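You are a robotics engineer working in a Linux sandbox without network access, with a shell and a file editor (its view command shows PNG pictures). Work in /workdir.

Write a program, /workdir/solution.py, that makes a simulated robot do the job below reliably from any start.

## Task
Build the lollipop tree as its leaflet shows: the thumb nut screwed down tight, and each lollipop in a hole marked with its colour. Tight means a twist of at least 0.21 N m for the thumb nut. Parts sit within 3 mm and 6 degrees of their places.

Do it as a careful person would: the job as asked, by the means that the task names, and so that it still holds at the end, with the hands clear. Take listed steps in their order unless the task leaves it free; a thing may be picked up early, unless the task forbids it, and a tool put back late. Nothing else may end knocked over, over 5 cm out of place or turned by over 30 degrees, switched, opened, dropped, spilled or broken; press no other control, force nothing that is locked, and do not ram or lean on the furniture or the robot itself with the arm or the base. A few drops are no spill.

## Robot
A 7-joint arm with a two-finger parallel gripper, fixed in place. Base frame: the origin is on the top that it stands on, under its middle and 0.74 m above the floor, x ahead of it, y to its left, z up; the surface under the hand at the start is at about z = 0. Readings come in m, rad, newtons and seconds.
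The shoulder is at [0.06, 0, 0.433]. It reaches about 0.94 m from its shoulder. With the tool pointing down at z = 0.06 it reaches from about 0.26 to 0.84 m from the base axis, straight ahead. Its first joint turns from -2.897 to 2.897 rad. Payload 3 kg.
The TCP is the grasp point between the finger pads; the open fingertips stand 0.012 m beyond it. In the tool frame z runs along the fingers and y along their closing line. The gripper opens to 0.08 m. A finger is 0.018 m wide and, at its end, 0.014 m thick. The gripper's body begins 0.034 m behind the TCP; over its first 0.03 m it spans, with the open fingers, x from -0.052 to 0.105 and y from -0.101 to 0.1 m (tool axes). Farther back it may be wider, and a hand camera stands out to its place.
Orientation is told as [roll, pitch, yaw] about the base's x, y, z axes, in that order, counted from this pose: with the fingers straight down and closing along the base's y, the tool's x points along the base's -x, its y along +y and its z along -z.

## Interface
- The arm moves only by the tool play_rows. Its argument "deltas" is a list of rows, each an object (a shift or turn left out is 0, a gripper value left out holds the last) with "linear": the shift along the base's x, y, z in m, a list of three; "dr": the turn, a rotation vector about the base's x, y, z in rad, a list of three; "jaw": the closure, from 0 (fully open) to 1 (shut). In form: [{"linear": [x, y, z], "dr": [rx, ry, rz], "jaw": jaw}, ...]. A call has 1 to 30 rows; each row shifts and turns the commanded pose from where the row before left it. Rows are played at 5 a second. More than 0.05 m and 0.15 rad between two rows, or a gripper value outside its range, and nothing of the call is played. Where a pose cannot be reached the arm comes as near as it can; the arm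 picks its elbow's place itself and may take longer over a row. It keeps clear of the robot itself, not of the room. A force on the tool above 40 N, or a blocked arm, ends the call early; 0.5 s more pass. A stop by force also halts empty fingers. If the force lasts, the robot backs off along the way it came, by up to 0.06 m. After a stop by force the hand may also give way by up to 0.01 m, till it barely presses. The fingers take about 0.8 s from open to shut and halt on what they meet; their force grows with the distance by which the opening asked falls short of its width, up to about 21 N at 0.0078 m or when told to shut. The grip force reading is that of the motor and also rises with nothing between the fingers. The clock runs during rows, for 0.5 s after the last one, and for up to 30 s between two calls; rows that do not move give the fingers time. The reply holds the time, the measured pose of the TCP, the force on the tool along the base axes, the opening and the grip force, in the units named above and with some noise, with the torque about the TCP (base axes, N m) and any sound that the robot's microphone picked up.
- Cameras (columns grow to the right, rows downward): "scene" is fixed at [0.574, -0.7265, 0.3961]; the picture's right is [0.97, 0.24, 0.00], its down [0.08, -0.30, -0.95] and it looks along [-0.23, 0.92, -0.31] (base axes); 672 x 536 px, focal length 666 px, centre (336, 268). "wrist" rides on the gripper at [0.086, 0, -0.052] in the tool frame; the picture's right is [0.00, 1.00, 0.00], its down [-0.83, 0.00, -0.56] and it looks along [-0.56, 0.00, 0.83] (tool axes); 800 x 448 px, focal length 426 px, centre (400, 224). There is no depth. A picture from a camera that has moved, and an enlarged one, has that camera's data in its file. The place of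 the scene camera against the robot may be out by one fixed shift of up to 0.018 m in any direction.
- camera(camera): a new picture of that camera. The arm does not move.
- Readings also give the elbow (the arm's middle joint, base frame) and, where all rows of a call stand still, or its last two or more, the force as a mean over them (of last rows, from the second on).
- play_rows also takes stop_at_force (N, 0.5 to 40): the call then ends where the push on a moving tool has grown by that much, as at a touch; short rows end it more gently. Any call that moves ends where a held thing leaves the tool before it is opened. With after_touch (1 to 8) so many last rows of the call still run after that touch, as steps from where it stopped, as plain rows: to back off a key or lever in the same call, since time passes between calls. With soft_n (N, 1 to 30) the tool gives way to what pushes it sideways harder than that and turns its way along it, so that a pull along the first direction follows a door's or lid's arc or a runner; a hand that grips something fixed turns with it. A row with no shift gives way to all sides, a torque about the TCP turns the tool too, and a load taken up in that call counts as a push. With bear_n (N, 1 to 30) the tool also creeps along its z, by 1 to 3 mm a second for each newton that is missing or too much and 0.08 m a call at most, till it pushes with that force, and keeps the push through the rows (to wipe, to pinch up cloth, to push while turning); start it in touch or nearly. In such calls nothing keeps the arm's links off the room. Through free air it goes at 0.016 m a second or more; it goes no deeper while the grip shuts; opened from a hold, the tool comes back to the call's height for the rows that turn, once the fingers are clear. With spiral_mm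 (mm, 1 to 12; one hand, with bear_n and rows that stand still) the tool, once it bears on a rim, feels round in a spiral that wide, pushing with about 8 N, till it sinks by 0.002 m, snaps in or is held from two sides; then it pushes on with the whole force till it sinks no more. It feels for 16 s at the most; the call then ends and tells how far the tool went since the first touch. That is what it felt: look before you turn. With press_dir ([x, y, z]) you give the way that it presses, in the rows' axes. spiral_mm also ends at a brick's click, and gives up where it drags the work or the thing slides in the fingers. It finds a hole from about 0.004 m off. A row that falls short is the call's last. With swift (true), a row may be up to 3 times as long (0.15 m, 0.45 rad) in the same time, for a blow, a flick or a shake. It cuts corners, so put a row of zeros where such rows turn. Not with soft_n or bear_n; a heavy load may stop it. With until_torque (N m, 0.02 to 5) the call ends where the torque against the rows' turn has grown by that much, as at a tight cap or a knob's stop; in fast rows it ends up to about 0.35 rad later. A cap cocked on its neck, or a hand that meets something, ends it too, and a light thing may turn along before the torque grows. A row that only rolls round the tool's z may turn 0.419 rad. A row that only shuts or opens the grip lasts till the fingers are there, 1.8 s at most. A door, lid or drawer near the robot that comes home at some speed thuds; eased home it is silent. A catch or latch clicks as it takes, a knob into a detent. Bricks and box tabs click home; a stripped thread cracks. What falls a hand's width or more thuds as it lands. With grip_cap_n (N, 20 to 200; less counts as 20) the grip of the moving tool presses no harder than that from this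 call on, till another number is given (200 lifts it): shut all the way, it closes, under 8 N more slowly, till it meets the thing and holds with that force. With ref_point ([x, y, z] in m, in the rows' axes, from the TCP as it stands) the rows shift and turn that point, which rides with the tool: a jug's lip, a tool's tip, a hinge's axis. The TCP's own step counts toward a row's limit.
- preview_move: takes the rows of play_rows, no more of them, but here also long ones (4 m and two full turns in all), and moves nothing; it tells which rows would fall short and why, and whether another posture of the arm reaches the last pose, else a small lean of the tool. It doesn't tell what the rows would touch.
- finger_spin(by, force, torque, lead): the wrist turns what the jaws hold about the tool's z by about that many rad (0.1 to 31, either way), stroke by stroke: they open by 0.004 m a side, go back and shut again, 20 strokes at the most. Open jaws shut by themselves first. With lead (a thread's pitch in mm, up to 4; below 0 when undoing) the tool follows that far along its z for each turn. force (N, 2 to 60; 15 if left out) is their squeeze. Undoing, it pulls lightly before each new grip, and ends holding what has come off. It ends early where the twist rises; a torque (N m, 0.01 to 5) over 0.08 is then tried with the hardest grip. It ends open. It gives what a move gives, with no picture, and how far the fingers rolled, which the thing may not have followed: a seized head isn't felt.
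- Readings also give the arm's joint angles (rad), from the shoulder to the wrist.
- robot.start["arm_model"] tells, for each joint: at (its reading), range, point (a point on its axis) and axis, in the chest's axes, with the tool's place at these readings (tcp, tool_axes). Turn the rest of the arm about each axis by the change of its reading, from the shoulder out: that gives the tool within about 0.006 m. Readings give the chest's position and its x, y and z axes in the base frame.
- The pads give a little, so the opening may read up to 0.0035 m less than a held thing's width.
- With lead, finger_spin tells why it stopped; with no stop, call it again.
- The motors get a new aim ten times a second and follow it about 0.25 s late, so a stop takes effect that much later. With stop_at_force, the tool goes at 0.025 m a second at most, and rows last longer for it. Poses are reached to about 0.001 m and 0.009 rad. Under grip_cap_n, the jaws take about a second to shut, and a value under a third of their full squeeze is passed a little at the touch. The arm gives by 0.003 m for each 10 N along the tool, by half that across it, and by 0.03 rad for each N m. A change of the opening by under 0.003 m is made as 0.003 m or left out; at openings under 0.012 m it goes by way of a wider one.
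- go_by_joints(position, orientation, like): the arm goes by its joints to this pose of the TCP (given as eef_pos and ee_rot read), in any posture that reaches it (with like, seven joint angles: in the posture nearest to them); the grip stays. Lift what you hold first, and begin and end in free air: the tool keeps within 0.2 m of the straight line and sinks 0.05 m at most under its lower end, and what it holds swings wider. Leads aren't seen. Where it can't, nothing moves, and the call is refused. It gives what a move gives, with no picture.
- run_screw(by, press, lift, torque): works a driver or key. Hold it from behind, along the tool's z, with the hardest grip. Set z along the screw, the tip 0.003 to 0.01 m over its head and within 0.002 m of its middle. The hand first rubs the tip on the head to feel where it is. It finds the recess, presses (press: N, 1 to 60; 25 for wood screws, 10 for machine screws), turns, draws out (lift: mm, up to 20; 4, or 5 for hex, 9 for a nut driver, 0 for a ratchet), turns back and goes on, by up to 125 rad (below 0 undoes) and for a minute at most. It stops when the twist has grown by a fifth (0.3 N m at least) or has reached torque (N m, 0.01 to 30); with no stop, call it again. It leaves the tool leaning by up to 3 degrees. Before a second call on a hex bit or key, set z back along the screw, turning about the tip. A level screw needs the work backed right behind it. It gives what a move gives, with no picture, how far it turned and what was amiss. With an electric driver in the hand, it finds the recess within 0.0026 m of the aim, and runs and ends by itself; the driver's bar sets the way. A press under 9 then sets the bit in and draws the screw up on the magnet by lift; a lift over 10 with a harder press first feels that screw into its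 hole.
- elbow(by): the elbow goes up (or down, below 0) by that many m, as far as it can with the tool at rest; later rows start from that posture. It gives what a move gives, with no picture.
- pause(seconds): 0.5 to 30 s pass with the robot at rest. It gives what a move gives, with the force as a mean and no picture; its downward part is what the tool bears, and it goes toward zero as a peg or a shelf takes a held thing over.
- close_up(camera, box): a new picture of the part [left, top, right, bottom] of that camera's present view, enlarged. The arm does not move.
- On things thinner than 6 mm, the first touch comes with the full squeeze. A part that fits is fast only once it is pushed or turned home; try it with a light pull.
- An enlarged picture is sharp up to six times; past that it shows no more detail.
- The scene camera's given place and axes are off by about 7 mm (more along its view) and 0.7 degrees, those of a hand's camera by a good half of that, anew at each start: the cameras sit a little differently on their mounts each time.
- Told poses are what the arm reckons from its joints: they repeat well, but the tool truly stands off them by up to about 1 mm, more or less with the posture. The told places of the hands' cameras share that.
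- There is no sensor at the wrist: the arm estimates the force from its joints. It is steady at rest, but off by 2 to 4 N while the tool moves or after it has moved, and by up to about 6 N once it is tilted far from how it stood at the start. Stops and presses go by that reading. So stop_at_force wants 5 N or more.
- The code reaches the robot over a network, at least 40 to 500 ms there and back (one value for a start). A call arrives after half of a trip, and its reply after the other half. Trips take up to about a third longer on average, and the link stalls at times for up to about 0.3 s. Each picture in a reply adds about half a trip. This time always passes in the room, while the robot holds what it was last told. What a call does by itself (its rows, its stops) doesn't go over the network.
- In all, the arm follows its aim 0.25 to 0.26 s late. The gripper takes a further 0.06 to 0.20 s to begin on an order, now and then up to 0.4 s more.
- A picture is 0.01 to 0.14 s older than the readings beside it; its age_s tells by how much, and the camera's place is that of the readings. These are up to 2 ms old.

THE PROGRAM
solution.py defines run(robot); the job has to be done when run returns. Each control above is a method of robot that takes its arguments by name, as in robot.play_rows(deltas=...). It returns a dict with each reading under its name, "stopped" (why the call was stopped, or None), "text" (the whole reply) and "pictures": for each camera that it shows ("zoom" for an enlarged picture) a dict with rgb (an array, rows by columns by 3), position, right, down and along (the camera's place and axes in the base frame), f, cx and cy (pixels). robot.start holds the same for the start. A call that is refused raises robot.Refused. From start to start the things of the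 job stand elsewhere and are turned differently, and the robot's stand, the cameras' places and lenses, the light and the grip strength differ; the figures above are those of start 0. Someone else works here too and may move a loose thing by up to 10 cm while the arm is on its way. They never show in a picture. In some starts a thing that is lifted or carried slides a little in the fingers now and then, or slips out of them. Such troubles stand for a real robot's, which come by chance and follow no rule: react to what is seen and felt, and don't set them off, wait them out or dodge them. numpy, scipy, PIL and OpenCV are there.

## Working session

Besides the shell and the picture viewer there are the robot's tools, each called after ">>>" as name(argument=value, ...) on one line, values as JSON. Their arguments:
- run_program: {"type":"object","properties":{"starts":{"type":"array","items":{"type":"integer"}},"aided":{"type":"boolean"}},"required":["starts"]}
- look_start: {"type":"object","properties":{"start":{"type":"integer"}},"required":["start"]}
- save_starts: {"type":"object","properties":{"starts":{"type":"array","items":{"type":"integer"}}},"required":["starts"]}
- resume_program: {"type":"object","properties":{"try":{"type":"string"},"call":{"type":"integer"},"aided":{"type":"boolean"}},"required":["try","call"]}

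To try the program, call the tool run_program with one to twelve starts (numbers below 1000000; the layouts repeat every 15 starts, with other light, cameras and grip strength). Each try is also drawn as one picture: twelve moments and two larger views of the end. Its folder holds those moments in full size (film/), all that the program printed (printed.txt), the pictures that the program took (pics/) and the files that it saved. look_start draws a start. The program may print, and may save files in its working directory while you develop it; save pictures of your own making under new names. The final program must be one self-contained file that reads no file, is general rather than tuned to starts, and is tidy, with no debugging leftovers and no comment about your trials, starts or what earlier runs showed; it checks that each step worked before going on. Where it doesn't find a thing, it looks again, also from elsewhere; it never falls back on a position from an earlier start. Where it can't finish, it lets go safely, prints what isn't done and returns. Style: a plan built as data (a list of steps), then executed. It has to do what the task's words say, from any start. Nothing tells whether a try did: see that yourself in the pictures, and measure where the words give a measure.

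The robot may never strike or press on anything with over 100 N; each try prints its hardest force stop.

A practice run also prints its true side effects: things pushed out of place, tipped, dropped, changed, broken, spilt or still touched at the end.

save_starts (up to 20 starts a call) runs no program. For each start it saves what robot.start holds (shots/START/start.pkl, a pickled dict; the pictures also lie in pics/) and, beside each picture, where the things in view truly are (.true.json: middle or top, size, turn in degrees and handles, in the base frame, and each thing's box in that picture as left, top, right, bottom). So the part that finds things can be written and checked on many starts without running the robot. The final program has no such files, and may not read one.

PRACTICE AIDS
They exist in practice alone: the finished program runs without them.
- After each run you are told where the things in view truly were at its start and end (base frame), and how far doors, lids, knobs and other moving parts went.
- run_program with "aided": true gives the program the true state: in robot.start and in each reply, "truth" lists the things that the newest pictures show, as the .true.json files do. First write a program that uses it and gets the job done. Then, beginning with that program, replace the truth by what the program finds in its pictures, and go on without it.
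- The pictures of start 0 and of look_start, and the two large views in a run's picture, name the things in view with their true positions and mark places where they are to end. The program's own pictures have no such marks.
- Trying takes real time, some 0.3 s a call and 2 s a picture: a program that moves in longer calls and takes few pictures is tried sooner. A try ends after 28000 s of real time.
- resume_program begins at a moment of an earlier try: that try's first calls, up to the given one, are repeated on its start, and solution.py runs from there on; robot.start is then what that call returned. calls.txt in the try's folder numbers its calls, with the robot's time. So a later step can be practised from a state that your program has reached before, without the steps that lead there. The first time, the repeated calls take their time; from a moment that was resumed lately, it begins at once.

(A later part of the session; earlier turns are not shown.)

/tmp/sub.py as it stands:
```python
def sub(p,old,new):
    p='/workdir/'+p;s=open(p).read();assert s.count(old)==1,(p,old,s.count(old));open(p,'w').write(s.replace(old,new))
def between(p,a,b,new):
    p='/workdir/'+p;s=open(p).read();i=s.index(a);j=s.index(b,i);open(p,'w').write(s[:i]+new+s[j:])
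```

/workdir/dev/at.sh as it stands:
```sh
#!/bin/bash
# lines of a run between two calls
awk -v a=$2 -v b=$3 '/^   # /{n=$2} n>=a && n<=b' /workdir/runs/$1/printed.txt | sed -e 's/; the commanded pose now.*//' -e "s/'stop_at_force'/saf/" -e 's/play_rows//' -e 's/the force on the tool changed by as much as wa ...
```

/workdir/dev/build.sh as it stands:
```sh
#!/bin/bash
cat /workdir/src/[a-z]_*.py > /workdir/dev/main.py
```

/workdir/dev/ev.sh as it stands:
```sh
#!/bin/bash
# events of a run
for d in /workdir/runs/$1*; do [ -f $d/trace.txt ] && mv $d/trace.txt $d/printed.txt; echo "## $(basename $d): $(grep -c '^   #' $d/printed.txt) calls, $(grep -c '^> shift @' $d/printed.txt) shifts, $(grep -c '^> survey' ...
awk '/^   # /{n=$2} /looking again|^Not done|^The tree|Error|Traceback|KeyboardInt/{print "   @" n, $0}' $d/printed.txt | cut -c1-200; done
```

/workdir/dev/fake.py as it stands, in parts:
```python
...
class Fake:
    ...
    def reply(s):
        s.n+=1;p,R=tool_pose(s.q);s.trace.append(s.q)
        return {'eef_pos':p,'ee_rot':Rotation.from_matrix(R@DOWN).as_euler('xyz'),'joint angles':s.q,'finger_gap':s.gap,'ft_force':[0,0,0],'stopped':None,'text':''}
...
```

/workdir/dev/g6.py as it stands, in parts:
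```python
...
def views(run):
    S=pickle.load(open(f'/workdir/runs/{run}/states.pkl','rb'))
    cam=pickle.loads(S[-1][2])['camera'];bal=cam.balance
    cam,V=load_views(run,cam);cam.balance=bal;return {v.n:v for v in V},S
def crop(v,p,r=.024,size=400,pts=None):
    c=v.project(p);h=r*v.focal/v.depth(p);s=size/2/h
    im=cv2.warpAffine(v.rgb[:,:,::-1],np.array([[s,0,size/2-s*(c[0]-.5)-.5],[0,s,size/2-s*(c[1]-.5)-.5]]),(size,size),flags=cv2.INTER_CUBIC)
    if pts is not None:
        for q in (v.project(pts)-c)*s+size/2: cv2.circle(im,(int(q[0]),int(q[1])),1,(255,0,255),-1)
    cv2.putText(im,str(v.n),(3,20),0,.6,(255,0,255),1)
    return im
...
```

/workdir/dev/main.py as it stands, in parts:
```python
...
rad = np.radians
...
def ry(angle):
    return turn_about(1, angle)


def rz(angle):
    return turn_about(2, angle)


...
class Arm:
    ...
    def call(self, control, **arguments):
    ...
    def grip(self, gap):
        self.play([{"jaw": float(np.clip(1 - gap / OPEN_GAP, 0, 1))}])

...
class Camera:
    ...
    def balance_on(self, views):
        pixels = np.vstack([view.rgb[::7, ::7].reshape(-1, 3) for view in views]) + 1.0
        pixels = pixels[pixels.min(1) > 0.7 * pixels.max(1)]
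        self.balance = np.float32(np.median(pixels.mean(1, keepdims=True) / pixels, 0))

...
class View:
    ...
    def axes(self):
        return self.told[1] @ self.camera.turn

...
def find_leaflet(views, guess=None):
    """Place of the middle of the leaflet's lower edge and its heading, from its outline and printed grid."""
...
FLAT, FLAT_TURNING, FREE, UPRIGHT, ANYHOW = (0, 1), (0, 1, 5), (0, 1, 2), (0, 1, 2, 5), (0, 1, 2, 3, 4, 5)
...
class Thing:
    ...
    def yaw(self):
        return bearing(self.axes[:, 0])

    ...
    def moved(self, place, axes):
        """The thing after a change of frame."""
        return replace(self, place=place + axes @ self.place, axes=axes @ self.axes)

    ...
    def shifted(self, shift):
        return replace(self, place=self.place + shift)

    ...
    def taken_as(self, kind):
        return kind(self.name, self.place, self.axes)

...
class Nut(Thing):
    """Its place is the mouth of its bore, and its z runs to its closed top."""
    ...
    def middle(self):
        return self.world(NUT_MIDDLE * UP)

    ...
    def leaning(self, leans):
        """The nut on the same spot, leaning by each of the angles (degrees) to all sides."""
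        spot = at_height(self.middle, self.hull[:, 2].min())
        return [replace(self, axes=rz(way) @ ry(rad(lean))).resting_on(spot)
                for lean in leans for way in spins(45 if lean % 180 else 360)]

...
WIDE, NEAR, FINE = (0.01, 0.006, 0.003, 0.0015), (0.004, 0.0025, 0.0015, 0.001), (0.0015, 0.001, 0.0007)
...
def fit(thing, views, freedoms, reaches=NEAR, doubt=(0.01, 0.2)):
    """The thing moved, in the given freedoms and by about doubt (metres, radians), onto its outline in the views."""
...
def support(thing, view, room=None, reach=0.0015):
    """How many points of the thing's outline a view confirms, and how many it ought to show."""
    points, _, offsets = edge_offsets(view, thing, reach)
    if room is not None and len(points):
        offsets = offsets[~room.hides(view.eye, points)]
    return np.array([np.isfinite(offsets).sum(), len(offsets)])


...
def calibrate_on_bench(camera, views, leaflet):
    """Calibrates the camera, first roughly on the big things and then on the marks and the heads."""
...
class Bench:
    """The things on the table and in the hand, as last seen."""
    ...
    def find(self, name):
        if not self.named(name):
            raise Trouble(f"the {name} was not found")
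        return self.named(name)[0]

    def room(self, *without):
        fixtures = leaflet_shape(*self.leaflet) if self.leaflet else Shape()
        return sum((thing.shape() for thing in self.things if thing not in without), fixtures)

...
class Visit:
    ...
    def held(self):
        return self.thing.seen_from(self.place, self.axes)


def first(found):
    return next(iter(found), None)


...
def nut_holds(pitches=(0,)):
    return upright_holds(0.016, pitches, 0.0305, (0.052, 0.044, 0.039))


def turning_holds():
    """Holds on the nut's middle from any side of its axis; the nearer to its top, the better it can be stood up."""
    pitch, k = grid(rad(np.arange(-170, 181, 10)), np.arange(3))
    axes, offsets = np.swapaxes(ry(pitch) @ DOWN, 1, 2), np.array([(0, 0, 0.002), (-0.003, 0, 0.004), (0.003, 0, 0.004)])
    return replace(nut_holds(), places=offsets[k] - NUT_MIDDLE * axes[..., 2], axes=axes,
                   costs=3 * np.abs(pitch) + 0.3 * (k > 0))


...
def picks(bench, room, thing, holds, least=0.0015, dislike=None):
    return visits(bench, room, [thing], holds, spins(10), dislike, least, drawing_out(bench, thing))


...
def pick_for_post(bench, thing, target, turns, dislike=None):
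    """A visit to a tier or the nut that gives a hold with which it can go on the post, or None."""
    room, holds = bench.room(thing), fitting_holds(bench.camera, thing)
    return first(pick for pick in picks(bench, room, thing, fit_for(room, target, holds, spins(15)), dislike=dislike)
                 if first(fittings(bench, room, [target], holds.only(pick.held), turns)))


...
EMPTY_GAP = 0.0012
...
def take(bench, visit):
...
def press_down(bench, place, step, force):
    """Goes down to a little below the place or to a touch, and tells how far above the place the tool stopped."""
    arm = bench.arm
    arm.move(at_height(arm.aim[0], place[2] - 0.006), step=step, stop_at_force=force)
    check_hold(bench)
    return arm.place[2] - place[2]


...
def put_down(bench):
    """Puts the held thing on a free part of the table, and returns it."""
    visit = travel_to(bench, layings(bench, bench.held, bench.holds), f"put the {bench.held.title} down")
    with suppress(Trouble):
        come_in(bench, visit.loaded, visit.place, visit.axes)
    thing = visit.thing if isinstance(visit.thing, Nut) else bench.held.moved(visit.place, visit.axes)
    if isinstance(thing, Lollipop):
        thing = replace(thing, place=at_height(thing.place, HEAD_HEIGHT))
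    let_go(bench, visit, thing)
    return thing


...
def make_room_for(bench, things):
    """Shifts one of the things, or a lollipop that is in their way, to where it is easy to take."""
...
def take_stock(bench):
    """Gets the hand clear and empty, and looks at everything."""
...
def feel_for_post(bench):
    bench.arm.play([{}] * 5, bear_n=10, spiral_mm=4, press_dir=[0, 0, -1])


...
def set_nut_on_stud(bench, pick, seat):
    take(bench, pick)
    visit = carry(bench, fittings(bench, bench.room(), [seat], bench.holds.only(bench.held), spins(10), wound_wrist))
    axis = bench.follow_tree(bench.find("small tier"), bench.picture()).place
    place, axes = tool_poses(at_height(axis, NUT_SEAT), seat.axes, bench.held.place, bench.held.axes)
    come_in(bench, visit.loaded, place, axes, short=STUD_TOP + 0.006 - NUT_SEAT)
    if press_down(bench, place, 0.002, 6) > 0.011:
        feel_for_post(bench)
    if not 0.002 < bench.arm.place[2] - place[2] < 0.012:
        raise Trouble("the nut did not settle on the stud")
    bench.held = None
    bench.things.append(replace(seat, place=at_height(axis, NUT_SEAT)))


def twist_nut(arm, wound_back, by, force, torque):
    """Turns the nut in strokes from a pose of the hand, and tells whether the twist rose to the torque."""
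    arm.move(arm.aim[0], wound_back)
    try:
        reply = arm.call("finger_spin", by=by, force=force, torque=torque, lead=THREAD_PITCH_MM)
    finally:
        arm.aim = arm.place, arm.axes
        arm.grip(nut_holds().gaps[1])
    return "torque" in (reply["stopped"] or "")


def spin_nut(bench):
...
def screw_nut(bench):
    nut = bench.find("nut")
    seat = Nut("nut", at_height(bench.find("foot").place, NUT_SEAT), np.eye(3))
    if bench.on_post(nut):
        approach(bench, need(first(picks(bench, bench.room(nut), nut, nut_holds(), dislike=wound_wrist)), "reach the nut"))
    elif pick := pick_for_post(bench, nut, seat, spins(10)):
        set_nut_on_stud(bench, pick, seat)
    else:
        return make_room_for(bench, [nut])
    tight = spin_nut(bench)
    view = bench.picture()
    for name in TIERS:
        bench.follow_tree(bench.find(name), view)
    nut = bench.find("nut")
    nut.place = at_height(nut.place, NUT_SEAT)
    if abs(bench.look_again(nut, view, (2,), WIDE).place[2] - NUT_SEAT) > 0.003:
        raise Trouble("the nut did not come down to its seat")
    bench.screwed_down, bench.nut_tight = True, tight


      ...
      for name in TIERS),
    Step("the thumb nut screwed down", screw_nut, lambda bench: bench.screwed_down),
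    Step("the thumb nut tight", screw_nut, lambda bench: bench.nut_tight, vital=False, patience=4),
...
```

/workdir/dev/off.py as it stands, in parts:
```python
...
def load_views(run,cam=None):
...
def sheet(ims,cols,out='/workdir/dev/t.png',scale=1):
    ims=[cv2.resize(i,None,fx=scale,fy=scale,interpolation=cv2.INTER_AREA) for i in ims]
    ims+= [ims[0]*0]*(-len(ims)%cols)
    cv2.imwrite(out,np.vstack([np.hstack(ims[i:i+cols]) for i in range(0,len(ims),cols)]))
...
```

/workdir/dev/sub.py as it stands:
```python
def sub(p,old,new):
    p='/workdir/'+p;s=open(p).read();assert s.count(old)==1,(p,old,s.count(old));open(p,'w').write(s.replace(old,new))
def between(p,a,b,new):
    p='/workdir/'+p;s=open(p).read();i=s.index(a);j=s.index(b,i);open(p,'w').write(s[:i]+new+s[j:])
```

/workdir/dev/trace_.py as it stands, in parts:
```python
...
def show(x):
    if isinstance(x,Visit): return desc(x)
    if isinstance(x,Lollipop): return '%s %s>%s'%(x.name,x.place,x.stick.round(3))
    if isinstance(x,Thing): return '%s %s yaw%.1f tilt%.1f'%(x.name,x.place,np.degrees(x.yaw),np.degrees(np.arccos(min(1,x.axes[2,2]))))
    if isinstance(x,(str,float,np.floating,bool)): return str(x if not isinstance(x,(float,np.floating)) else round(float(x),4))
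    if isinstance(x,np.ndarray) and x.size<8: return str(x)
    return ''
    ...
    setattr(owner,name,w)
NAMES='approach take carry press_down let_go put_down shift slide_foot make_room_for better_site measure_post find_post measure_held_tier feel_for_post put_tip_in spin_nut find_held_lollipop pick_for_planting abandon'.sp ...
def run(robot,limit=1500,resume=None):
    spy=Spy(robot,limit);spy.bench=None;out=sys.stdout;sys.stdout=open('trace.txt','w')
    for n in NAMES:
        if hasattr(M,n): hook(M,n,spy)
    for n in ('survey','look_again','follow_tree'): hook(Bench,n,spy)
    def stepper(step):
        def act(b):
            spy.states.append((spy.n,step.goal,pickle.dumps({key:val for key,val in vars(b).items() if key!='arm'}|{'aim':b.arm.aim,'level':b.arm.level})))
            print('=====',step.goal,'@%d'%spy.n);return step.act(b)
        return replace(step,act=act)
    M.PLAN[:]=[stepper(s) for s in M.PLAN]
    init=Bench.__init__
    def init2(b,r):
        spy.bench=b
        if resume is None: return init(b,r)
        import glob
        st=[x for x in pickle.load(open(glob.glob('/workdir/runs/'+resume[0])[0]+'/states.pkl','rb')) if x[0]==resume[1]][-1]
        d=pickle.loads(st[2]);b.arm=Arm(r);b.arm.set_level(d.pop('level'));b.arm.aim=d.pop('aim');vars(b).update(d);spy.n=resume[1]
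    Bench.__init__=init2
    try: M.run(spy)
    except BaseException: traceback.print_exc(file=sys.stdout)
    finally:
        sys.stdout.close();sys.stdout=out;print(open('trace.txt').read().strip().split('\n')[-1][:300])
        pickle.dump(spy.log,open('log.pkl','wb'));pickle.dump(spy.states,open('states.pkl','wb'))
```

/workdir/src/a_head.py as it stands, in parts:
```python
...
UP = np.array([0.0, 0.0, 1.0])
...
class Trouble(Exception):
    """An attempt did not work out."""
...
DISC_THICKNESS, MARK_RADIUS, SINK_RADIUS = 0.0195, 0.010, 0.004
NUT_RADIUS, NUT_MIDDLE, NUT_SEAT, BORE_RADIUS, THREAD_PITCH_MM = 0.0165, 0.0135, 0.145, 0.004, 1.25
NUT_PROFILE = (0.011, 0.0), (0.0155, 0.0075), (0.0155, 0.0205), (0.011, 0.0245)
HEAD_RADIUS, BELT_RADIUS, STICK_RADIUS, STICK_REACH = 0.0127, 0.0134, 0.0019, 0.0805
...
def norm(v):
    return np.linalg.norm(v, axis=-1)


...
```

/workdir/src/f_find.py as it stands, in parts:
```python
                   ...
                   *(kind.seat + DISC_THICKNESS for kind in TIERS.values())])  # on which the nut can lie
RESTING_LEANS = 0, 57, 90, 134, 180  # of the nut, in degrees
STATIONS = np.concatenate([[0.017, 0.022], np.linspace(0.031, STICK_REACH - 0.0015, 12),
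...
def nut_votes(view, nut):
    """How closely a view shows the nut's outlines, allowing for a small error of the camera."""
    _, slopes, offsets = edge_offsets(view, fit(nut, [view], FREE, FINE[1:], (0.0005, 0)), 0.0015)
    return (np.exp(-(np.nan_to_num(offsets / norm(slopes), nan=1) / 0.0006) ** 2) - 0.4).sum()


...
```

```bash
cd /workdir/dev; ./at.sh 024_start49 218 234 230 | grep -v go_by_joints | head -40
```

```text
   # 218  {saf: 6, 'rows': 13} t416 [ 0.3852 -0.0593  0.1752] F [ 0.8 -0.9 -1.8] g 0.0309 stopped in row 5: touch
< press_down 0.0128 0.0s
> feel_for_post @218
   # 219  {'bear_n': 10, 'spiral_mm': 4, 'press_dir': [0, 0, -1], 'rows': 5} t432 [ 0.3852 -0.0644  0.1735] F [ 1.8 -0.9  5.1] g 0.0309 the tool went since the first touch: [0.0001, -0.005, -0.0016]
> spin_nut @219
   # 220  {'rows': 1} t433 [ 0.385  -0.0644  0.1735] F [ 0.8 -1.2  5.1] g 0.0309 
   # 221 finger_spin {'by': 15.600000000000001, 'force': 15, 'torque': 0.15, 'lead': 1.25} t455 [ 0.3844 -0.0639  0.1709] F [ 1.2 -2.3 -1.4] g 0.0 fingers rolled: 3.578 | strokes: 2 | stopped: the grip shut on nothing
   # 222  {'rows': 1, 'jaw': 0.45} t457 [ 0.3844 -0.0638  0.1708] F [ 1.  -2.2 -1.4] g 0.0439 
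   # 223  {'rows': 5} t458 [ 0.3847 -0.0643  0.1709] F [ 0.2 -2.1 -1.6] g 0.0439 
   # 224 finger_spin {'by': 15.600000000000001, 'force': 15, 'torque': 0.15, 'lead': 1.25} t461 [ 0.3844 -0.0639  0.1706] F [ 0.3 -1.3 -1.4] g 0.0 fingers rolled: 0.0 | strokes: 0 | stopped: the jaws are shut, and hold nothing
   # 225  {'rows': 1, 'jaw': 0.45} t462 [ 0.3844 -0.0639  0.1705] F [ 0.3 -1.5 -1.4] g 0.0445 
   # 226  {'rows': 1} t463 [ 0.3844 -0.0639  0.1706] F [ 0.1 -1.4 -1.3] g 0.0445 
   # 227 finger_spin {'by': 15.600000000000001, 'force': 15, 'torque': 0.15, 'lead': 1.25} t465 [ 0.3846 -0.0636  0.1705] F [ 0.  -1.  -1.4] g 0.0 fingers rolled: 0.0 | strokes: 0 | stopped: the jaws are shut, and hold nothing
   # 228  {'rows': 1, 'jaw': 0.45} t467 [ 0.3847 -0.0636  0.1705] F [ 0.1 -1.3 -1.8] g 0.0445 
   # 229  {'rows': 1} t468 [ 0.3847 -0.0637  0.1705] F [ 0.2 -1.3 -1.7] g 0.0445 
   # 230 finger_spin {'by': 15.600000000000001, 'force': 15, 'torque': 0.15, 'lead': 1.25} t470 [ 0.3847 -0.0636  0.1705] F [ 0.2 -1.9 -1.2] g 0.0 fingers rolled: 0.0 | strokes: 0 | stopped: the jaws are shut, and hold nothing
   # 231  {'rows': 1, 'jaw': 0.45} t471 [ 0.3845 -0.0638  0.1703] F [ 0.1 -2.1 -0.8] g 0.0439 
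   # 232  {'rows': 1} t472 [ 0.3846 -0.0638  0.1703] F [ 1.3 -2.   0.6] g 0.0439 
   # 233 finger_spin {'by': 15.600000000000001, 'force': 15, 'torque': 0.15, 'lead': 1.25} t474 [ 0.3847 -0.0638  0.1704] F [ 0.3 -1.4 -0.7] g 0.0 fingers rolled: 0.0 | strokes: 0 | stopped: the jaws are shut, and hold nothing
   # 234  {'rows': 1, 'jaw': 0.45} t476 [ 0.3847 -0.0638  0.1703] F [ 0.3 -1.4 -0.3] g 0.0439 
```

```bash
cd /workdir/dev; cat > /tmp/e2.py <<'EOF'
from sub import *
sub('src/i_hand.py','''    thing = visit.thing if isinstance(visit.thing, Nut) else bench.held.moved(visit.place, visit.axes)
''','''    thing = bench.held.moved(visit.place, visit.axes) if isinstance(bench.held, Tier) else visit.thing
''')
sub('src/j_steps.py','''    if press_down(bench, place, 0.002, 6) > 0.011:
        feel_for_post(bench)
    if not 0.002 < bench.arm.place[2] - place[2] < 0.012:
        raise''','''    if press_down(bench, place, 0.002, 6) > THREAD_LENGTH + 0.003:
        feel_for_post(bench)
    offset = bench.arm.place - place
    if abs(offset[2] - THREAD_LENGTH) > 0.003 or norm(offset[:2]) > 0.0025:
        raise''')
sub('src/j_steps.py','''        reply = arm.call("finger_spin", by=by, force=force, torque=torque, lead=THREAD_PITCH_MM)
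    finally:
        arm.aim = arm.place, arm.axes
        arm.grip(nut_holds().gaps[1])
    return''','''        reply = arm.call("finger_spin", by=by, force=force, torque=torque, lead=THREAD_PITCH_MM)
    finally:
        arm.aim = arm.place, arm.axes
        arm.grip(nut_holds().gaps[1])
    if reply["finger_gap"] < EMPTY_GAP:
        raise Trouble("the nut is not between the fingers")
    return''')
sub('src/j_steps.py','''    elif pick := pick_for_post(''','''    elif pick := nut.upright and pick_for_post(''')
sub('src/j_steps.py','''lambda bench: bench.screwed_down),''','''lambda bench: bench.screwed_down, patience=30),''')
sub('src/a_head.py','''NUT_RADIUS, NUT_MIDDLE, NUT_SEAT, BORE_RADIUS, THREAD_PITCH_MM = 0.0165, 0.0135, 0.145, 0.004, 1.25
''','''NUT_RADIUS, NUT_MIDDLE, NUT_SEAT = 0.0165, 0.0135, 0.145
BORE_RADIUS, THREAD_LENGTH, THREAD_PITCH_MM = 0.004, 0.0075, 1.25
''')
EOF
python3 /tmp/e2.py && ./build.sh; grep -h -A0 "^< press_down" ../runs/024_*/printed.txt ../runs/021_*/printed.txt | awk '$3>0.006 && $3<0.0135{print $3}' | sort | uniq -c | tr '\n' ';'
cat > exp_turn.py <<'EOF'
"""lays the nut down toppled, and lets the program stand it up"""
import sys; sys.path.insert(0,'/workdir/dev')
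import trace_ as T
import main as M
from main import *
def truth(b):
    r=b.arm.robot.log
    for e in r[::-1]:
        if isinstance(e[2],dict) and e[2].get('truth'):
            for t in e[2]['truth']:
                if 'nut' in t['name']: return t
def topple(b,lean,drop):
    nut=b.find('nut');h=turning_holds()
    pitch=np.arccos(-h.axes[:,2,2]);h=replace(h,costs=h.costs-6*pitch if lean>90 or 1 else h.costs)
    old=M.ways_to_leave
    M.ways_to_leave=lambda t:[(n.shifted(drop*UP),-.05*l) for l in range(40,lean+1,10) for n in t.leaning([l])]
    try:
        v=first(picks(b,b.room(nut),nut,h));take(b,v);put_down(b)
    finally: M.ways_to_leave=old
    take_stock(b);print('TRUTH',truth(b),'SEEN',T.show(b.find('nut')),b.find('nut').middle)
def script(robot):
    b=Bench(robot);take_stock(b);print('TRUTH',truth(b),'SEEN',T.show(b.find('nut')),b.find('nut').middle)
    for plan in SCRIPT:
        try:
            for lean,drop in plan: topple(b,lean,drop)
            for _ in range(4):
                if b.find('nut').upright: break
                make_room_for(b,[b.find('nut')]);print('TRUTH',truth(b),'SEEN',T.show(b.find('nut')),b.find('nut').middle)
        except Trouble as e:
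            print('TROUBLE looking again',e);take_stock(b);print('TRUTH',truth(b),'SEEN',T.show(b.find('nut')),b.find('nut').middle)
SCRIPT=[[(90,0.),(180,0.)],[(90,.04)]]
def run(robot):
    M.run=script;T.run(robot)
EOF
sed -i "s/for n in ('survey','look_again','follow_tree')/for n in ('survey','look_again','follow_tree','inspect_nut')/; s/NAMES='approach/NAMES='find_lean approach/" trace_.py
cat > ../solution.py <<'EOF'
import sys; sys.path.insert(0,'/workdir/dev')
from exp_turn import run
EOF
```

```text
      1 0.0074;      5 0.0077;      1 0.0078;      1 0.0116;      1 0.0117;      2 0.0128;      1 0.0129;      1 0.013;
```

>>> run_program(starts=[0,3,7], aided=true)

```text
start 0: the program ran to its end; ended at 406 s after 263 calls; force stops 0; side effects: none; picture: runs/025_start0/film.png
truly, at the start (base frame, m): lollipop tree foot middle [0.272, 0.173, 0.079], turned -45.0 degrees; large tier middle [0.064, 0.315, 0.03], turned -45.0 degrees; small tier middle [0.203, -0.059, 0.025], turned -157.0 degrees; red lollipop middle [0.632, -0.08, 0.008], turned 28.0 degrees; yellow lollipop middle [0.344, 0.286, 0.008], turned -159.0 degrees; red lollipop middle [0.345, -0.156, 0.008], turned -81.0 degrees; yellow lollipop middle [0.51, -0.15, 0.008], turned 44.0 degrees; red lollipop middle [0.394, 0.211, 0.008], turned 43.0 degrees; yellow lollipop middle [0.489, 0.144, 0.008], turned 15.0 degrees; red lollipop middle [0.177, 0.521, 0.008], turned -8.0 degrees; yellow lollipop middle [0.349, -0.064, 0.008], turned 78.0 degrees; green lollipop middle [0.677, 0.106, 0.008], turned -80.0 degrees; green lollipop middle [0.442, -0.105, 0.008], turned -7.0 degrees; green lollipop middle [0.56, 0.087, 0.008], turned 175.0 degrees; green lollipop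 middle [0.484, 0.208, 0.011], turned -75.0 degrees; thumb nut middle [0.262, 0.029, 0.013], turned 29.0 degrees
truly, at the end (base frame, m): lollipop tree foot middle [0.272, 0.173, 0.079], turned -45.0 degrees; large tier middle [0.064, 0.315, 0.03], turned -45.0 degrees; small tier middle [0.203, -0.059, 0.025], turned -157.0 degrees; red lollipop middle [0.632, -0.08, 0.008], turned 28.0 degrees; yellow lollipop middle [0.344, 0.286, 0.008], turned -159.0 degrees; red lollipop middle [0.345, -0.156, 0.008], turned -81.0 degrees; yellow lollipop middle [0.51, -0.15, 0.008], turned 44.0 degrees; red lollipop middle [0.394, 0.211, 0.008], turned 43.0 degrees; yellow lollipop middle [0.489, 0.144, 0.008], turned 15.0 degrees; red lollipop middle [0.177, 0.521, 0.008], turned -8.0 degrees; yellow lollipop middle [0.349, -0.064, 0.008], turned 78.0 degrees; green lollipop middle [0.677, 0.106, 0.008], turned -80.0 degrees; green lollipop middle [0.442, -0.105, 0.008], turned -7.0 degrees; green lollipop middle [0.56, 0.087, 0.008], turned 175.0 degrees; green lollipop middle [0.484, 0.208, 0.011], turned -75.0 degrees; thumb nut middle [0.393, -0.313, 0.013], turned -62.0 degrees
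TRUTH {'name': 'thumb nut', 'centre': [0.393, -0.313, 0.013], 'size': [0.032, 0.032, 0.026], 'yaw': -62.0, 'tilt': 0, 'foot_top_z': [0.0, 0.026]} SEEN nut [ 0.3923 -0.313   0.    ] yaw0.0 tilt0.0 [ 0.3923 -0.313   0.0135]

start 3: the program ran to its end; ended at 408 s after 253 calls; force stops 0; side effects: none; picture: runs/025_start3/film.png
truly, at the start (base frame, m): lollipop tree foot middle [0.317, -0.159, 0.079], turned 35.0 degrees; large tier middle [0.244, 0.176, 0.03], turned -45.0 degrees; small tier middle [0.506, -0.278, 0.025], turned -118.0 degrees; red lollipop middle [0.513, -0.049, 0.009], turned -94.0 degrees; yellow lollipop middle [0.17, 0.371, 0.009], turned -104.0 degrees; red lollipop middle [0.526, 0.156, 0.008], turned 68.0 degrees; yellow lollipop middle [0.622, 0.021, 0.008], turned 74.0 degrees; red lollipop middle [0.374, 0.079, 0.008], turned -24.0 degrees; yellow lollipop middle [0.781, -0.092, 0.008], turned -177.0 degrees; red lollipop middle [0.422, 0.032, 0.008], turned 112.0 degrees; yellow lollipop middle [0.432, -0.051, 0.008], turned -95.0 degrees; green lollipop middle [0.79, -0.205, 0.008], turned -163.0 degrees; green lollipop middle [0.495, 0.111, 0.008], turned 34.0 degrees; green lollipop middle [0.681, -0.259, 0.008], turned -28.0 degrees; green lollipop middle [0.487, 0.007, 0.008], turned 57.0 degrees; thumb nut middle [0.271, -0.028, 0.013], turned 75.0 degrees
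truly, at the end (base frame, m): lollipop tree foot middle [0.317, -0.159, 0.079], turned 35.0 degrees; small tier middle [0.506, -0.278, 0.025], turned -118.0 degrees; red lollipop middle [0.513, -0.049, 0.009], turned -94.0 degrees; yellow lollipop middle [0.622, 0.021, 0.008], turned 74.0 degrees; yellow lollipop middle [0.781, -0.092, 0.008], turned -177.0 degrees; yellow lollipop middle [0.432, -0.051, 0.008], turned -95.0 degrees; green lollipop middle [0.79, -0.205, 0.008], turned -163.0 degrees; green lollipop middle [0.681, -0.259, 0.008], turned -28.0 degrees; thumb nut middle [0.542, -0.427, 0.013], turned 19.0 degrees; jar shelf middle [0.806, -0.523, 0.009], turned -45.0 degrees; jar shelf middle [0.866, -0.463, 0.009], turned -45.0 degrees
TRUTH {'name': 'thumb nut', 'centre': [0.542, -0.427, 0.013], 'size': [0.032, 0.032, 0.026], 'yaw': 19.0, 'tilt': 0, 'foot_top_z': [0.0, 0.026]} SEEN nut [ 0.5427 -0.4273  0.    ] yaw0.0 tilt0.0 [ 0.5427 -0.4273  0.0135]

start 7: the program ran to its end; ended at 360 s after 231 calls; force stops 0; side effects: none; picture: runs/025_start7/film.png
truly, at the start (base frame, m): lollipop tree foot middle [0.395, 0.091, 0.079], turned 52.0 degrees; large tier middle [0.609, 0.202, 0.03], turned -132.0 degrees; red lollipop middle [0.289, -0.335, 0.008], turned -74.0 degrees; yellow lollipop middle [0.647, -0.047, 0.008], turned -68.0 degrees; red lollipop middle [0.259, -0.075, 0.008], turned -143.0 degrees; yellow lollipop middle [0.181, -0.155, 0.008], turned -119.0 degrees; red lollipop middle [0.593, -0.088, 0.008], turned -162.0 degrees; yellow lollipop middle [0.487, -0.105, 0.008], turned 57.0 degrees; red lollipop middle [0.833, 0.225, 0.008], turned -7.0 degrees; yellow lollipop middle [0.442, -0.027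, 0.008], turned -75.0 degrees; green lollipop middle [0.08, -0.218, 0.008], turned 36.0 degrees; green lollipop middle [0.432, -0.227, 0.009], turned -105.0 degrees; green lollipop middle [0.402, -0.104, 0.008], turned 3.0 degrees; green lollipop middle [0.524, -0.061, 0.008], turned 4.0 degrees; thumb nut middle [0.317, -0.42, 0.013], turned 65.0 degrees; lollipop tree leaflet middle [0.671, -0.204, 0.133], turned -135.0 degrees
truly, at the end (base frame, m): lollipop tree foot middle [0.395, 0.091, 0.079], turned 52.0 degrees; large tier middle [0.609, 0.202, 0.03], turned -132.0 degrees; small tier middle [0.245, 0.156, 0.025], turned -58.0 degrees; red lollipop middle [0.289, -0.335, 0.008], turned -74.0 degrees; yellow lollipop middle [0.647, -0.047, 0.008], turned -68.0 degrees; red lollipop middle [0.259, -0.075, 0.008], turned -143.0 degrees; yellow lollipop middle [0.181, -0.155, 0.008], turned -119.0 degrees; red lollipop middle [0.593, -0.088, 0.008], turned -162.0 degrees; yellow lollipop middle [0.487, -0.105, 0.008], turned 57.0 degrees; red lollipop middle [0.833, 0.225, 0.008], turned -7.0 degrees; yellow lollipop middle [0.442, -0.027, 0.008], turned -75.0 degrees; green lollipop middle [0.08, -0.218, 0.008], turned 36.0 degrees; green lollipop middle [0.432, -0.227, 0.009], turned -105.0 degrees; green lollipop middle [0.402, -0.104, 0.008], turned 3.0 degrees; green lollipop middle [0.524, -0.061, 0.008], turned 4.0 degrees; thumb nut middle [0.448, 0.362, 0.013], turned 16.0 degrees
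TRUTH {'name': 'thumb nut', 'centre': [0.448, 0.362, 0.013], 'size': [0.032, 0.032, 0.026], 'yaw': 16.0, 'tilt': 0, 'foot_top_z': [0.0, 0.026]} SEEN nut [0.448 0.362 0.   ] yaw0.0 tilt0.0 [0.448  0.362  0.0135]
```

```bash
cd /workdir/dev; ./ev.sh 025; for s in 0 3 7; do echo == $s; grep -E "^TRUTH|^> take|^> let_go|^< find_lean|TROUBLE" ../runs/025_start$s/printed.txt | sed -e "s/'name': 'thumb nut', //; s/'size.*'yaw'/yaw/; s/, 'foot_top.*}//" | cut -c1-150; done
```

```text
## 025_start0: 263 calls, 4 shifts, 4 surveys, 0 misses
## 025_start3: 253 calls, 4 shifts, 4 surveys, 0 misses
## 025_start7: 231 calls, 3 shifts, 4 surveys, 0 misses
== 0
< find_lean nut [0.2614 0.0291 0.    ] yaw0.0 tilt0.0 0.4s
TRUTH {'centre': [0.262, 0.029, 0.013], yaw: 29.0, 'tilt': 0 SEEN nut [0.2614 0.0291 0.    ] yaw0.0 tilt0.0 [0.2614 0.0291 0.0135]
> let_go @50 nut [ 0.3891 -0.2805  0.014 ] c-2.5 gap39 a129 f0 off[-14   0  13] legs1/1 nut [ 0.3891 -0.2805  0.014 ] yaw-135.0 tilt80.0
< find_lean nut [ 0.3882 -0.2805  0.0154] yaw-135.6 tilt89.6 0.6s
TRUTH {'centre': [0.379, -0.29, 0.016], yaw: 135.0, 'tilt': 90 SEEN nut [ 0.3882 -0.2805  0.0154] yaw-135.6 tilt89.6 [ 0.3785 -0.29    0.0155]
> let_go @92 nut [ 0.3829 -0.2867  0.0268] c-7.2 gap52 a39 f0 off[-9  0 -8] legs1/1 nut [ 0.3829 -0.2867  0.0268] yaw45.0 tilt160.0
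< find_lean nut [ 0.3751 -0.294   0.0246] yaw67.4 tilt179.5 0.5s
TRUTH {'centre': [0.375, -0.295, 0.013], yaw: -180.0, 'tilt': 180 SEEN nut [ 0.3751 -0.294   0.0246] yaw67.4 tilt179.5 [ 0.3751 -0.2941  0.0111]
> take @123 nut [ 0.3751 -0.294   0.0246] c7.5 gap52 a-50 f0 off[ 7  0 -5] legs1/1
> let_go @133 nut [ 0.3797 -0.2769  0.0203] c8.1 gap52 a-49 f0 off[ 8  0 -4] legs1/1 nut [ 0.3797 -0.2769  0.0203] yaw90.0 tilt105.0
< find_lean nut [ 0.381  -0.2731  0.0154] yaw-89.1 tilt89.3 0.4s
TRUTH {'centre': [0.382, -0.286, 0.016], yaw: 2.0, 'tilt': 90 SEEN nut [ 0.381  -0.2731  0.0154] yaw-89.1 tilt89.3 [ 0.3812 -0.2866  0.0156]
> take @147 nut [ 0.381  -0.2731  0.0154] c3.3 gap52 a120 f0 off[-12   0   9] legs2/1
> let_go @157 nut [ 0.3829 -0.2867  0.0038] c2.2 gap52 a120 f0 off[-12   0   9] legs1/1 nut [ 0.3829 -0.2867  0.0038] yaw-135.0 tilt20.0
< find_lean nut [ 0.386  -0.2822  0.    ] yaw0.0 tilt0.0 0.4s
TRUTH {'centre': [0.386, -0.283, 0.013], yaw: -110.0, 'tilt': 0 SEEN nut [ 0.386  -0.2822  0.    ] yaw0.0 tilt0.0 [ 0.386  -0.2822  0.0135]
> let_go @181 nut [ 0.3892 -0.2804  0.0555] c-3.8 gap52 a129 f0 off[-14   0  13] legs2/1 nut [ 0.3892 -0.2804  0.0555] yaw-135.0 tilt90.0
< find_lean nut [ 0.3435 -0.3128  0.0246] yaw139.7 tilt179.7 0.5s
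TRUTH {'centre': [0.344, -0.313, 0.013], yaw: -56.0, 'tilt': 180 SEEN nut [ 0.3435 -0.3128  0.0246] yaw139.7 tilt179.7 [ 0.3435 -0.3129  0.0111]
> take @212 nut [ 0.3435 -0.3128  0.0246] c7.5 gap52 a-50 f0 off[ 7  0 -5] legs1/1
> let_go @222 nut [ 0.3797 -0.303   0.0203] c8.1 gap52 a-49 f0 off[ 7  0 -5] legs1/1 nut [ 0.3797 -0.303   0.0203] yaw-90.0 tilt105.0
< find_lean nut [ 0.3784 -0.3083  0.0155] yaw-89.0 tilt90.1 0.4s
TRUTH {'centre': [0.379, -0.296, 0.016], yaw: 0.0, 'tilt': 90 SEEN nut [ 0.3784 -0.3083  0.0155] yaw-89.0 tilt90.1 [ 0.3782 -0.2948  0.0155]
> take @236 nut [ 0.3784 -0.3083  0.0155] c2.5 gap52 a-140 f0 off[ 9  0 12] legs1/1
> let_go @248 nut [ 0.394  -0.3109  0.0038] c2.2 gap52 a-140 f0 off[ 8  0 12] legs1/1 nut [ 0.394  -0.3109  0.0038] yaw45.0 tilt20.0
< find_lean nut [ 0.3923 -0.313   0.    ] yaw0.0 tilt0.0 0.4s
TRUTH {'centre': [0.393, -0.313, 0.013], yaw: -62.0, 'tilt': 0 SEEN nut [ 0.3923 -0.313   0.    ] yaw0.0 tilt0.0 [ 0.3923 -0.313   0.0135]
== 3
< find_lean nut [ 0.2715 -0.028   0.    ] yaw0.0 tilt0.0 0.4s
TRUTH {'centre': [0.271, -0.028, 0.013], yaw: 75.0, 'tilt': 0 SEEN nut [ 0.2715 -0.028   0.    ] yaw0.0 tilt0.0 [ 0.2715 -0.028   0.0135]
> let_go @46 nut [ 0.5515 -0.4587  0.014 ] c-2.0 gap52 a129 f0 off[-13   0  12] legs1/1 nut [ 0.5515 -0.4587  0.014 ] yaw135.0 tilt80.0
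< find_lean nut [ 0.5521 -0.4579  0.0154] yaw135.6 tilt88.9 0.4s
TRUTH {'centre': [0.542, -0.449, 0.016], yaw: 45.0, 'tilt': 90 SEEN nut [ 0.5521 -0.4579  0.0154] yaw135.6 tilt88.9 [ 0.5424 -0.4484  0.0156]
> let_go @85 nut [ 0.5373 -0.4541  0.0267] c-5.7 gap52 a-80 f0 off[13  0  0] legs1/1 nut [ 0.5373 -0.4541  0.0267] yaw-135.0 tilt150.0
< find_lean nut [ 0.552  -0.4403  0.0246] yaw86.5 tilt179.5 0.5s
TRUTH {'centre': [0.551, -0.44, 0.013], yaw: 30.0, 'tilt': 180 SEEN nut [ 0.552  -0.4403  0.0246] yaw86.5 tilt179.5 [ 0.552  -0.4404  0.0111]
> take @114 nut [ 0.552  -0.4403  0.0246] c7.6 gap52 a-50 f0 off[ 7  0 -5] legs1/1
> let_go @125 nut [ 0.5328 -0.4401  0.0203] c8.8 gap52 a-49 f0 off[ 8  0 -4] legs1/1 nut [ 0.5328 -0.4401  0.0203] yaw135.0 tilt105.0
< find_lean nut [ 0.5249 -0.443   0.0157] yaw130.8 tilt90.5 0.6s
TRUTH {'centre': [0.532, -0.452, 0.016], yaw: -139.0, 'tilt': 90 SEEN nut [ 0.5249 -0.443   0.0157] yaw130.8 tilt90.5 [ 0.5337 -0.4532  0.0156]
> take @140 nut [ 0.5249 -0.443   0.0157] c4.3 gap52 a100 f0 off[-13   0   4] legs1/1
> let_go @150 nut [ 0.5421 -0.4376  0.0097] c5.6 gap52 a100 f0 off[-13   0   4] legs1/1 nut [ 0.5421 -0.4376  0.0097] yaw-90.0 tilt60.0
< find_lean nut [ 0.5422 -0.4362  0.0081] yaw-88.5 tilt47.1 0.4s
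TRUTH {'centre': [0.542, -0.445, 0.016], yaw: 165.0, 'tilt': 47 SEEN nut [ 0.5422 -0.4362  0.0081] yaw-88.5 tilt47.1 [ 0.5425 -0.4461  0.0172]
> take @166 nut [ 0.5422 -0.4362  0.0081] c1.6 gap52 a160 f0 off[-2  0 17] legs2/1
> let_go @175 nut [ 0.5421 -0.4493  0.    ] c1.5 gap52 a159 f0 off[-2  0 17] legs1/1 nut [ 0.5421 -0.4493  0.    ] yaw0.0 tilt0.0
< find_lean nut [ 0.5433 -0.4492  0.    ] yaw0.0 tilt0.0 0.4s
TRUTH {'centre': [0.542, -0.449, 0.013], yaw: 143.0, 'tilt': 0 SEEN nut [ 0.5433 -0.4492  0.    ] yaw0.0 tilt0.0 [ 0.5433 -0.4492  0.0135]
> let_go @201 nut [ 0.5516 -0.4398  0.0555] c-3.1 gap52 a130 f0 off[-13   0  12] legs1/1 nut [ 0.5516 -0.4398  0.0555] yaw-135.0 tilt90.0
< find_lean nut [ 0.584  -0.47    0.0154] yaw-132.2 tilt89.3 0.6s
TRUTH {'centre': [0.575, -0.479, 0.016], yaw: -44.0, 'tilt': 90 SEEN nut [ 0.584  -0.47    0.0154] yaw-132.2 tilt89.3 [ 0.575  -0.48    0.0156]
> take @230 nut [ 0.584  -0.47    0.0154] c5.1 gap39 a100 f0 off[-10   0   6] legs1/1
> let_go @239 nut [ 0.5421 -0.4376  0.0097] c5.6 gap52 a99 f0 off[-10   0   6] legs1/1 nut [ 0.5421 -0.4376  0.0097] yaw-90.0 tilt60.0
< find_lean nut [ 0.5427 -0.4273  0.    ] yaw0.0 tilt0.0 0.4s
TRUTH {'centre': [0.542, -0.427, 0.013], yaw: 19.0, 'tilt': 0 SEEN nut [ 0.5427 -0.4273  0.    ] yaw0.0 tilt0.0 [ 0.5427 -0.4273  0.0135]
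== 7
< find_lean nut [ 0.3174 -0.4192  0.    ] yaw0.0 tilt0.0 0.5s
TRUTH {'centre': [0.317, -0.42, 0.013], yaw: 65.0, 'tilt': 0 SEEN nut [ 0.3174 -0.4192  0.    ] yaw0.0 tilt0.0 [ 0.3174 -0.4192  0.0135]
> let_go @53 nut [0.467  0.3615 0.014 ] c-2.6 gap52 a130 f0 off[-13   0  13] legs1/1 nut [0.467  0.3615 0.014 ] yaw180.0 tilt80.0
< find_lean nut [0.466  0.3708 0.016 ] yaw2.7 tilt91.3 0.6s
TRUTH {'centre': [0.454, 0.37, 0.016], yaw: -88.0, 'tilt': 90 SEEN nut [0.466  0.3708 0.016 ] yaw2.7 tilt91.3 [0.4525 0.3702 0.0157]
> let_go @93 nut [0.4569 0.3583 0.0268] c-7.3 gap52 a40 f0 off[-8  0 -8] legs1/1 nut [0.4569 0.3583 0.0268] yaw-45.0 tilt160.0
< find_lean nut [0.4481 0.367  0.0247] yaw-153.8 tilt179.1 0.6s
TRUTH {'centre': [0.449, 0.367, 0.013], yaw: -169.0, 'tilt': 180 SEEN nut [0.4481 0.367  0.0247] yaw-153.8 tilt179.1 [0.4483 0.3671 0.0112]
> take @122 nut [0.4481 0.367  0.0247] c7.5 gap52 a-50 f0 off[ 7  0 -5] legs1/1
> let_go @132 nut [0.4445 0.3708 0.0203] c8.0 gap52 a-50 f0 off[ 7  0 -5] legs1/1 nut [0.4445 0.3708 0.0203] yaw135.0 tilt105.0
< find_lean nut [0.4407 0.3761 0.0154] yaw-45.9 tilt89.2 0.6s
TRUTH {'centre': [0.45, 0.366, 0.016], yaw: 45.0, 'tilt': 90 SEEN nut [0.4407 0.3761 0.0154] yaw-45.9 tilt89.2 [0.4501 0.3664 0.0156]
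> take @146 nut [0.4407 0.3761 0.0154] c2.4 gap52 a-140 f0 off[ 9  0 12] legs1/1
> let_go @156 nut [0.4491 0.3615 0.0038] c1.9 gap52 a-139 f0 off[ 9  0 12] legs1/1 nut [0.4491 0.3615 0.0038] yaw0.0 tilt20.0
< find_lean nut [0.4471 0.3617 0.    ] yaw0.0 tilt0.0 0.4s
TRUTH {'centre': [0.447, 0.361, 0.013], yaw: 16.0, 'tilt': 0 SEEN nut [0.4471 0.3617 0.    ] yaw0.0 tilt0.0 [0.4471 0.3617 0.0135]
> let_go @179 nut [0.4441 0.3711 0.0555] c-3.9 gap52 a129 f0 off[-14   0  12] legs1/1 nut [0.4441 0.3711 0.0555] yaw-45.0 tilt90.0
< find_lean nut [0.3913 0.3204 0.0153] yaw-44.9 tilt88.5 0.7s
TRUTH {'centre': [0.4, 0.311, 0.016], yaw: 46.0, 'tilt': 90 SEEN nut [0.3913 0.3204 0.0153] yaw-44.9 tilt88.5 [0.4009 0.3109 0.0157]
> take @207 nut [0.3913 0.3204 0.0153] c2.4 gap52 a-140 f0 off[ 9  0 12] legs1/1
> let_go @217 nut [0.4491 0.3615 0.0038] c1.9 gap52 a-140 f0 off[ 9  0 12] legs1/1 nut [0.4491 0.3615 0.0038] yaw0.0 tilt20.0
< find_lean nut [0.448 0.362 0.   ] yaw0.0 tilt0.0 0.5s
TRUTH {'centre': [0.448, 0.362, 0.013], yaw: 16.0, 'tilt': 0 SEEN nut [0.448 0.362 0.   ] yaw0.0 tilt0.0 [0.448  0.362  0.0135]
```

```bash
cd /workdir/dev; export OMP_NUM_THREADS=1 OPENBLAS_NUM_THREADS=1; python3 - <<'EOF'
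from sub import *
sub('src/f_find.py','RESTING_LEANS = 0, 57, 90','RESTING_LEANS = 0, 50, 90')
EOF
./build.sh; cat > g8.py <<'EOF'
from g6 import *
import re
ims=[]
for run in sys.argv[1:]:
    V,S=views(run);txt=open(f'/workdir/runs/{run}/printed.txt').read()
    for m in re.finditer(r'> find_lean @(\d+) nut \[(.*?)\] yaw(\S+) tilt(\S+)\n',txt):
        n=int(m[1]);vs=[v for v in V.values() if v.kind=='zoom' and v.n<=n][-3:]
        tilt=rad(float(m[4]));yaw=rad(float(m[3]))+np.pi*(tilt>np.pi/2)
        nut=Nut('nut',np.array(m[2].split(),float),rz(yaw)@ry(tilt))
        nuts=[fit(s,vs,ANYHOW,NEAR,(.002,.3)) for s in nut.taken_as(WholeNut).leaning(RESTING_LEANS)]
        sc=np.array([sum(nut_votes(v,t) for v in vs) for t in nuts]);b=nuts[sc.argmax()]
        far=[(s,t) for s,t in zip(sc,nuts) if t.axes[:,2]@b.axes[:,2]<np.cos(rad(25))];s2,t2=max(far,key=lambda x:x[0])
        print(run,n,'best %.0f tilt %.0f | other %.0f tilt %.0f'%(sc.max(),np.degrees(np.arccos(b.axes[2,2])),s2,np.degrees(np.arccos(t2.axes[2,2]))),sum(support(b,v) for v in vs),'z %.4f'%b.middle[2])
        if len(ims)<12 and (b.upright==(len(ims)%6==0)): ims+=[crop(v,b.middle,size=260,pts=b.hull) for v in vs]
sheet(ims,6)
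EOF
python3 g8.py 025_start0 025_start3 025_start7
```

```text
Traceback (most recent call last):
  File "/workdir/dev/g8.py", line 5, in <module>
    V,S=views(run);txt=open(f'/workdir/runs/{run}/printed.txt').read()
        ~~~~~^^^^^
  File "/workdir/dev/g6.py", line 5, in views
    cam=pickle.loads(S[-1][2])['camera'];bal=cam.balance
                     ~^^^^
IndexError: list index out of range
```

View /workdir/dev/t.png

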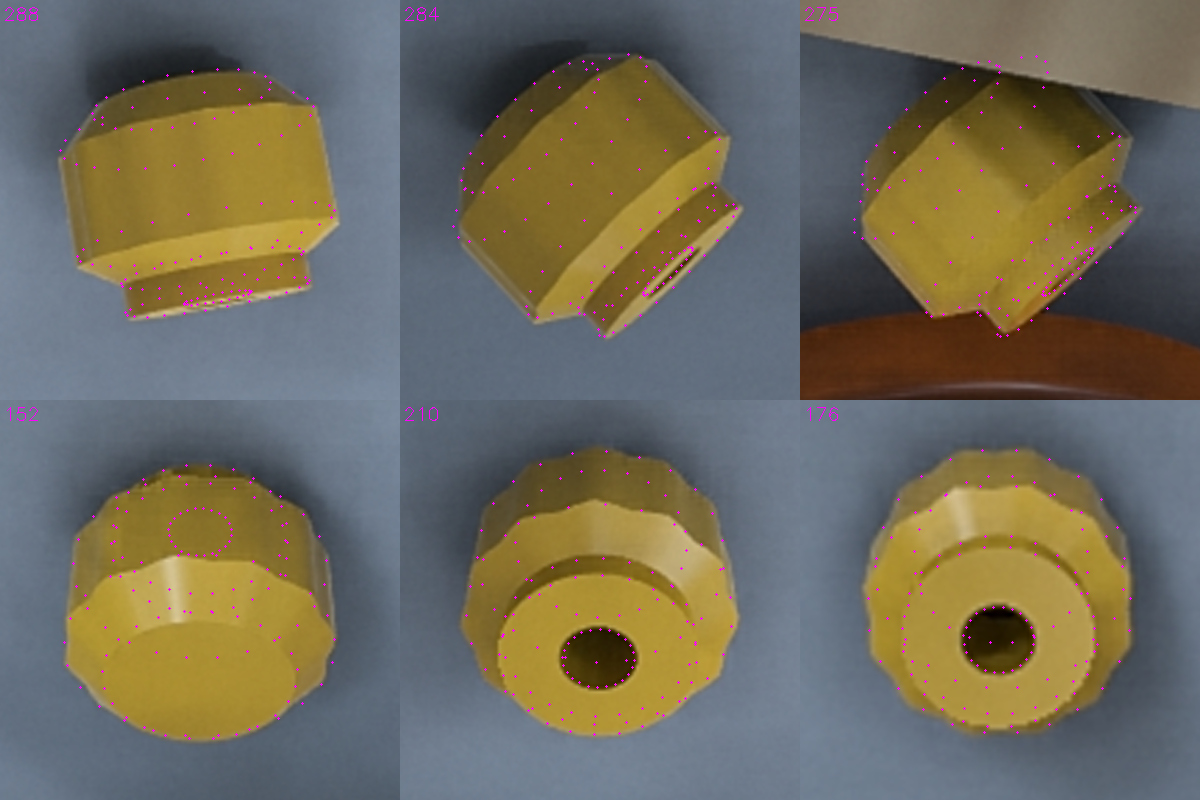

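```bash
cd /workdir/dev; export OMP_NUM_THREADS=1 OPENBLAS_NUM_THREADS=1; python3 - <<'EOF'
from sub import *
sub('dev/g6.py','''    cam=pickle.loads(S[-1][2])''','''    if not S:
        cam,V=load_views(run);n=0
        while True:
            n+=5
            cam.balance_on(V[1:1+n])
            try: leaf=find_leaflet(V[1:1+n]);break
            except Trouble: pass
        calibrate_on_bench(cam,V[1:n+7],leaf);return {v.n:v for v in V},S
    cam=pickle.loads(S[-1][2])''')
EOF
python3 g8.py 025_start0 025_start3 025_start7
```

```text
025_start0 40 best 114 tilt 1 | other 70 tilt 177 [288 288] z 0.0124
025_start0 82 best 130 tilt 90 | other 71 tilt 90 [311 312] z 0.0147
025_start0 123 best 151 tilt 180 | other 102 tilt 1 [360 360] z 0.0107
025_start0 147 best 116 tilt 90 | other 71 tilt 88 [287 288] z 0.0152
025_start0 171 best 134 tilt 0 | other 91 tilt 180 [288 288] z 0.0118
025_start0 212 best 155 tilt 180 | other 109 tilt 2 [360 360] z 0.0111
025_start0 236 best 134 tilt 90 | other 78 tilt 90 [311 312] z 0.0146
025_start0 263 best 108 tilt 4 | other 66 tilt 174 [288 288] z 0.0113
025_start3 36 best 135 tilt 1 | other 88 tilt 178 [288 288] z 0.0122
025_start3 75 best 114 tilt 88 | other 58 tilt 44 [311 312] z 0.0152
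025_start3 114 best 146 tilt 179 | other 99 tilt 1 [360 360] z 0.0111
025_start3 140 best 121 tilt 90 | other 56 tilt 26 [312 312] z 0.0150
025_start3 166 best 111 tilt 47 | other 56 tilt 135 [287 288] z 0.0158
025_start3 190 best 124 tilt 1 | other 76 tilt 179 [288 288] z 0.0121
025_start3 230 best 104 tilt 94 | other 64 tilt 26 [310 312] z 0.0151
025_start3 253 best 134 tilt 0 | other 89 tilt 179 [288 288] z 0.0119
025_start7 40 best 115 tilt 1 | other 67 tilt 178 [288 288] z 0.0123
025_start7 83 best 111 tilt 90 | other 57 tilt 33 [310 312] z 0.0151
025_start7 122 best 161 tilt 179 | other 118 tilt 1 [360 360] z 0.0114
025_start7 146 best 117 tilt 90 | other 61 tilt 86 [308 312] z 0.0145
025_start7 170 best 136 tilt 1 | other 91 tilt 178 [288 288] z 0.0123
025_start7 207 best 123 tilt 89 | other 69 tilt 88 [309 312] z 0.0152
025_start7 231 best 136 tilt 1 | other 93 tilt 179 [288 288] z 0.0122
```

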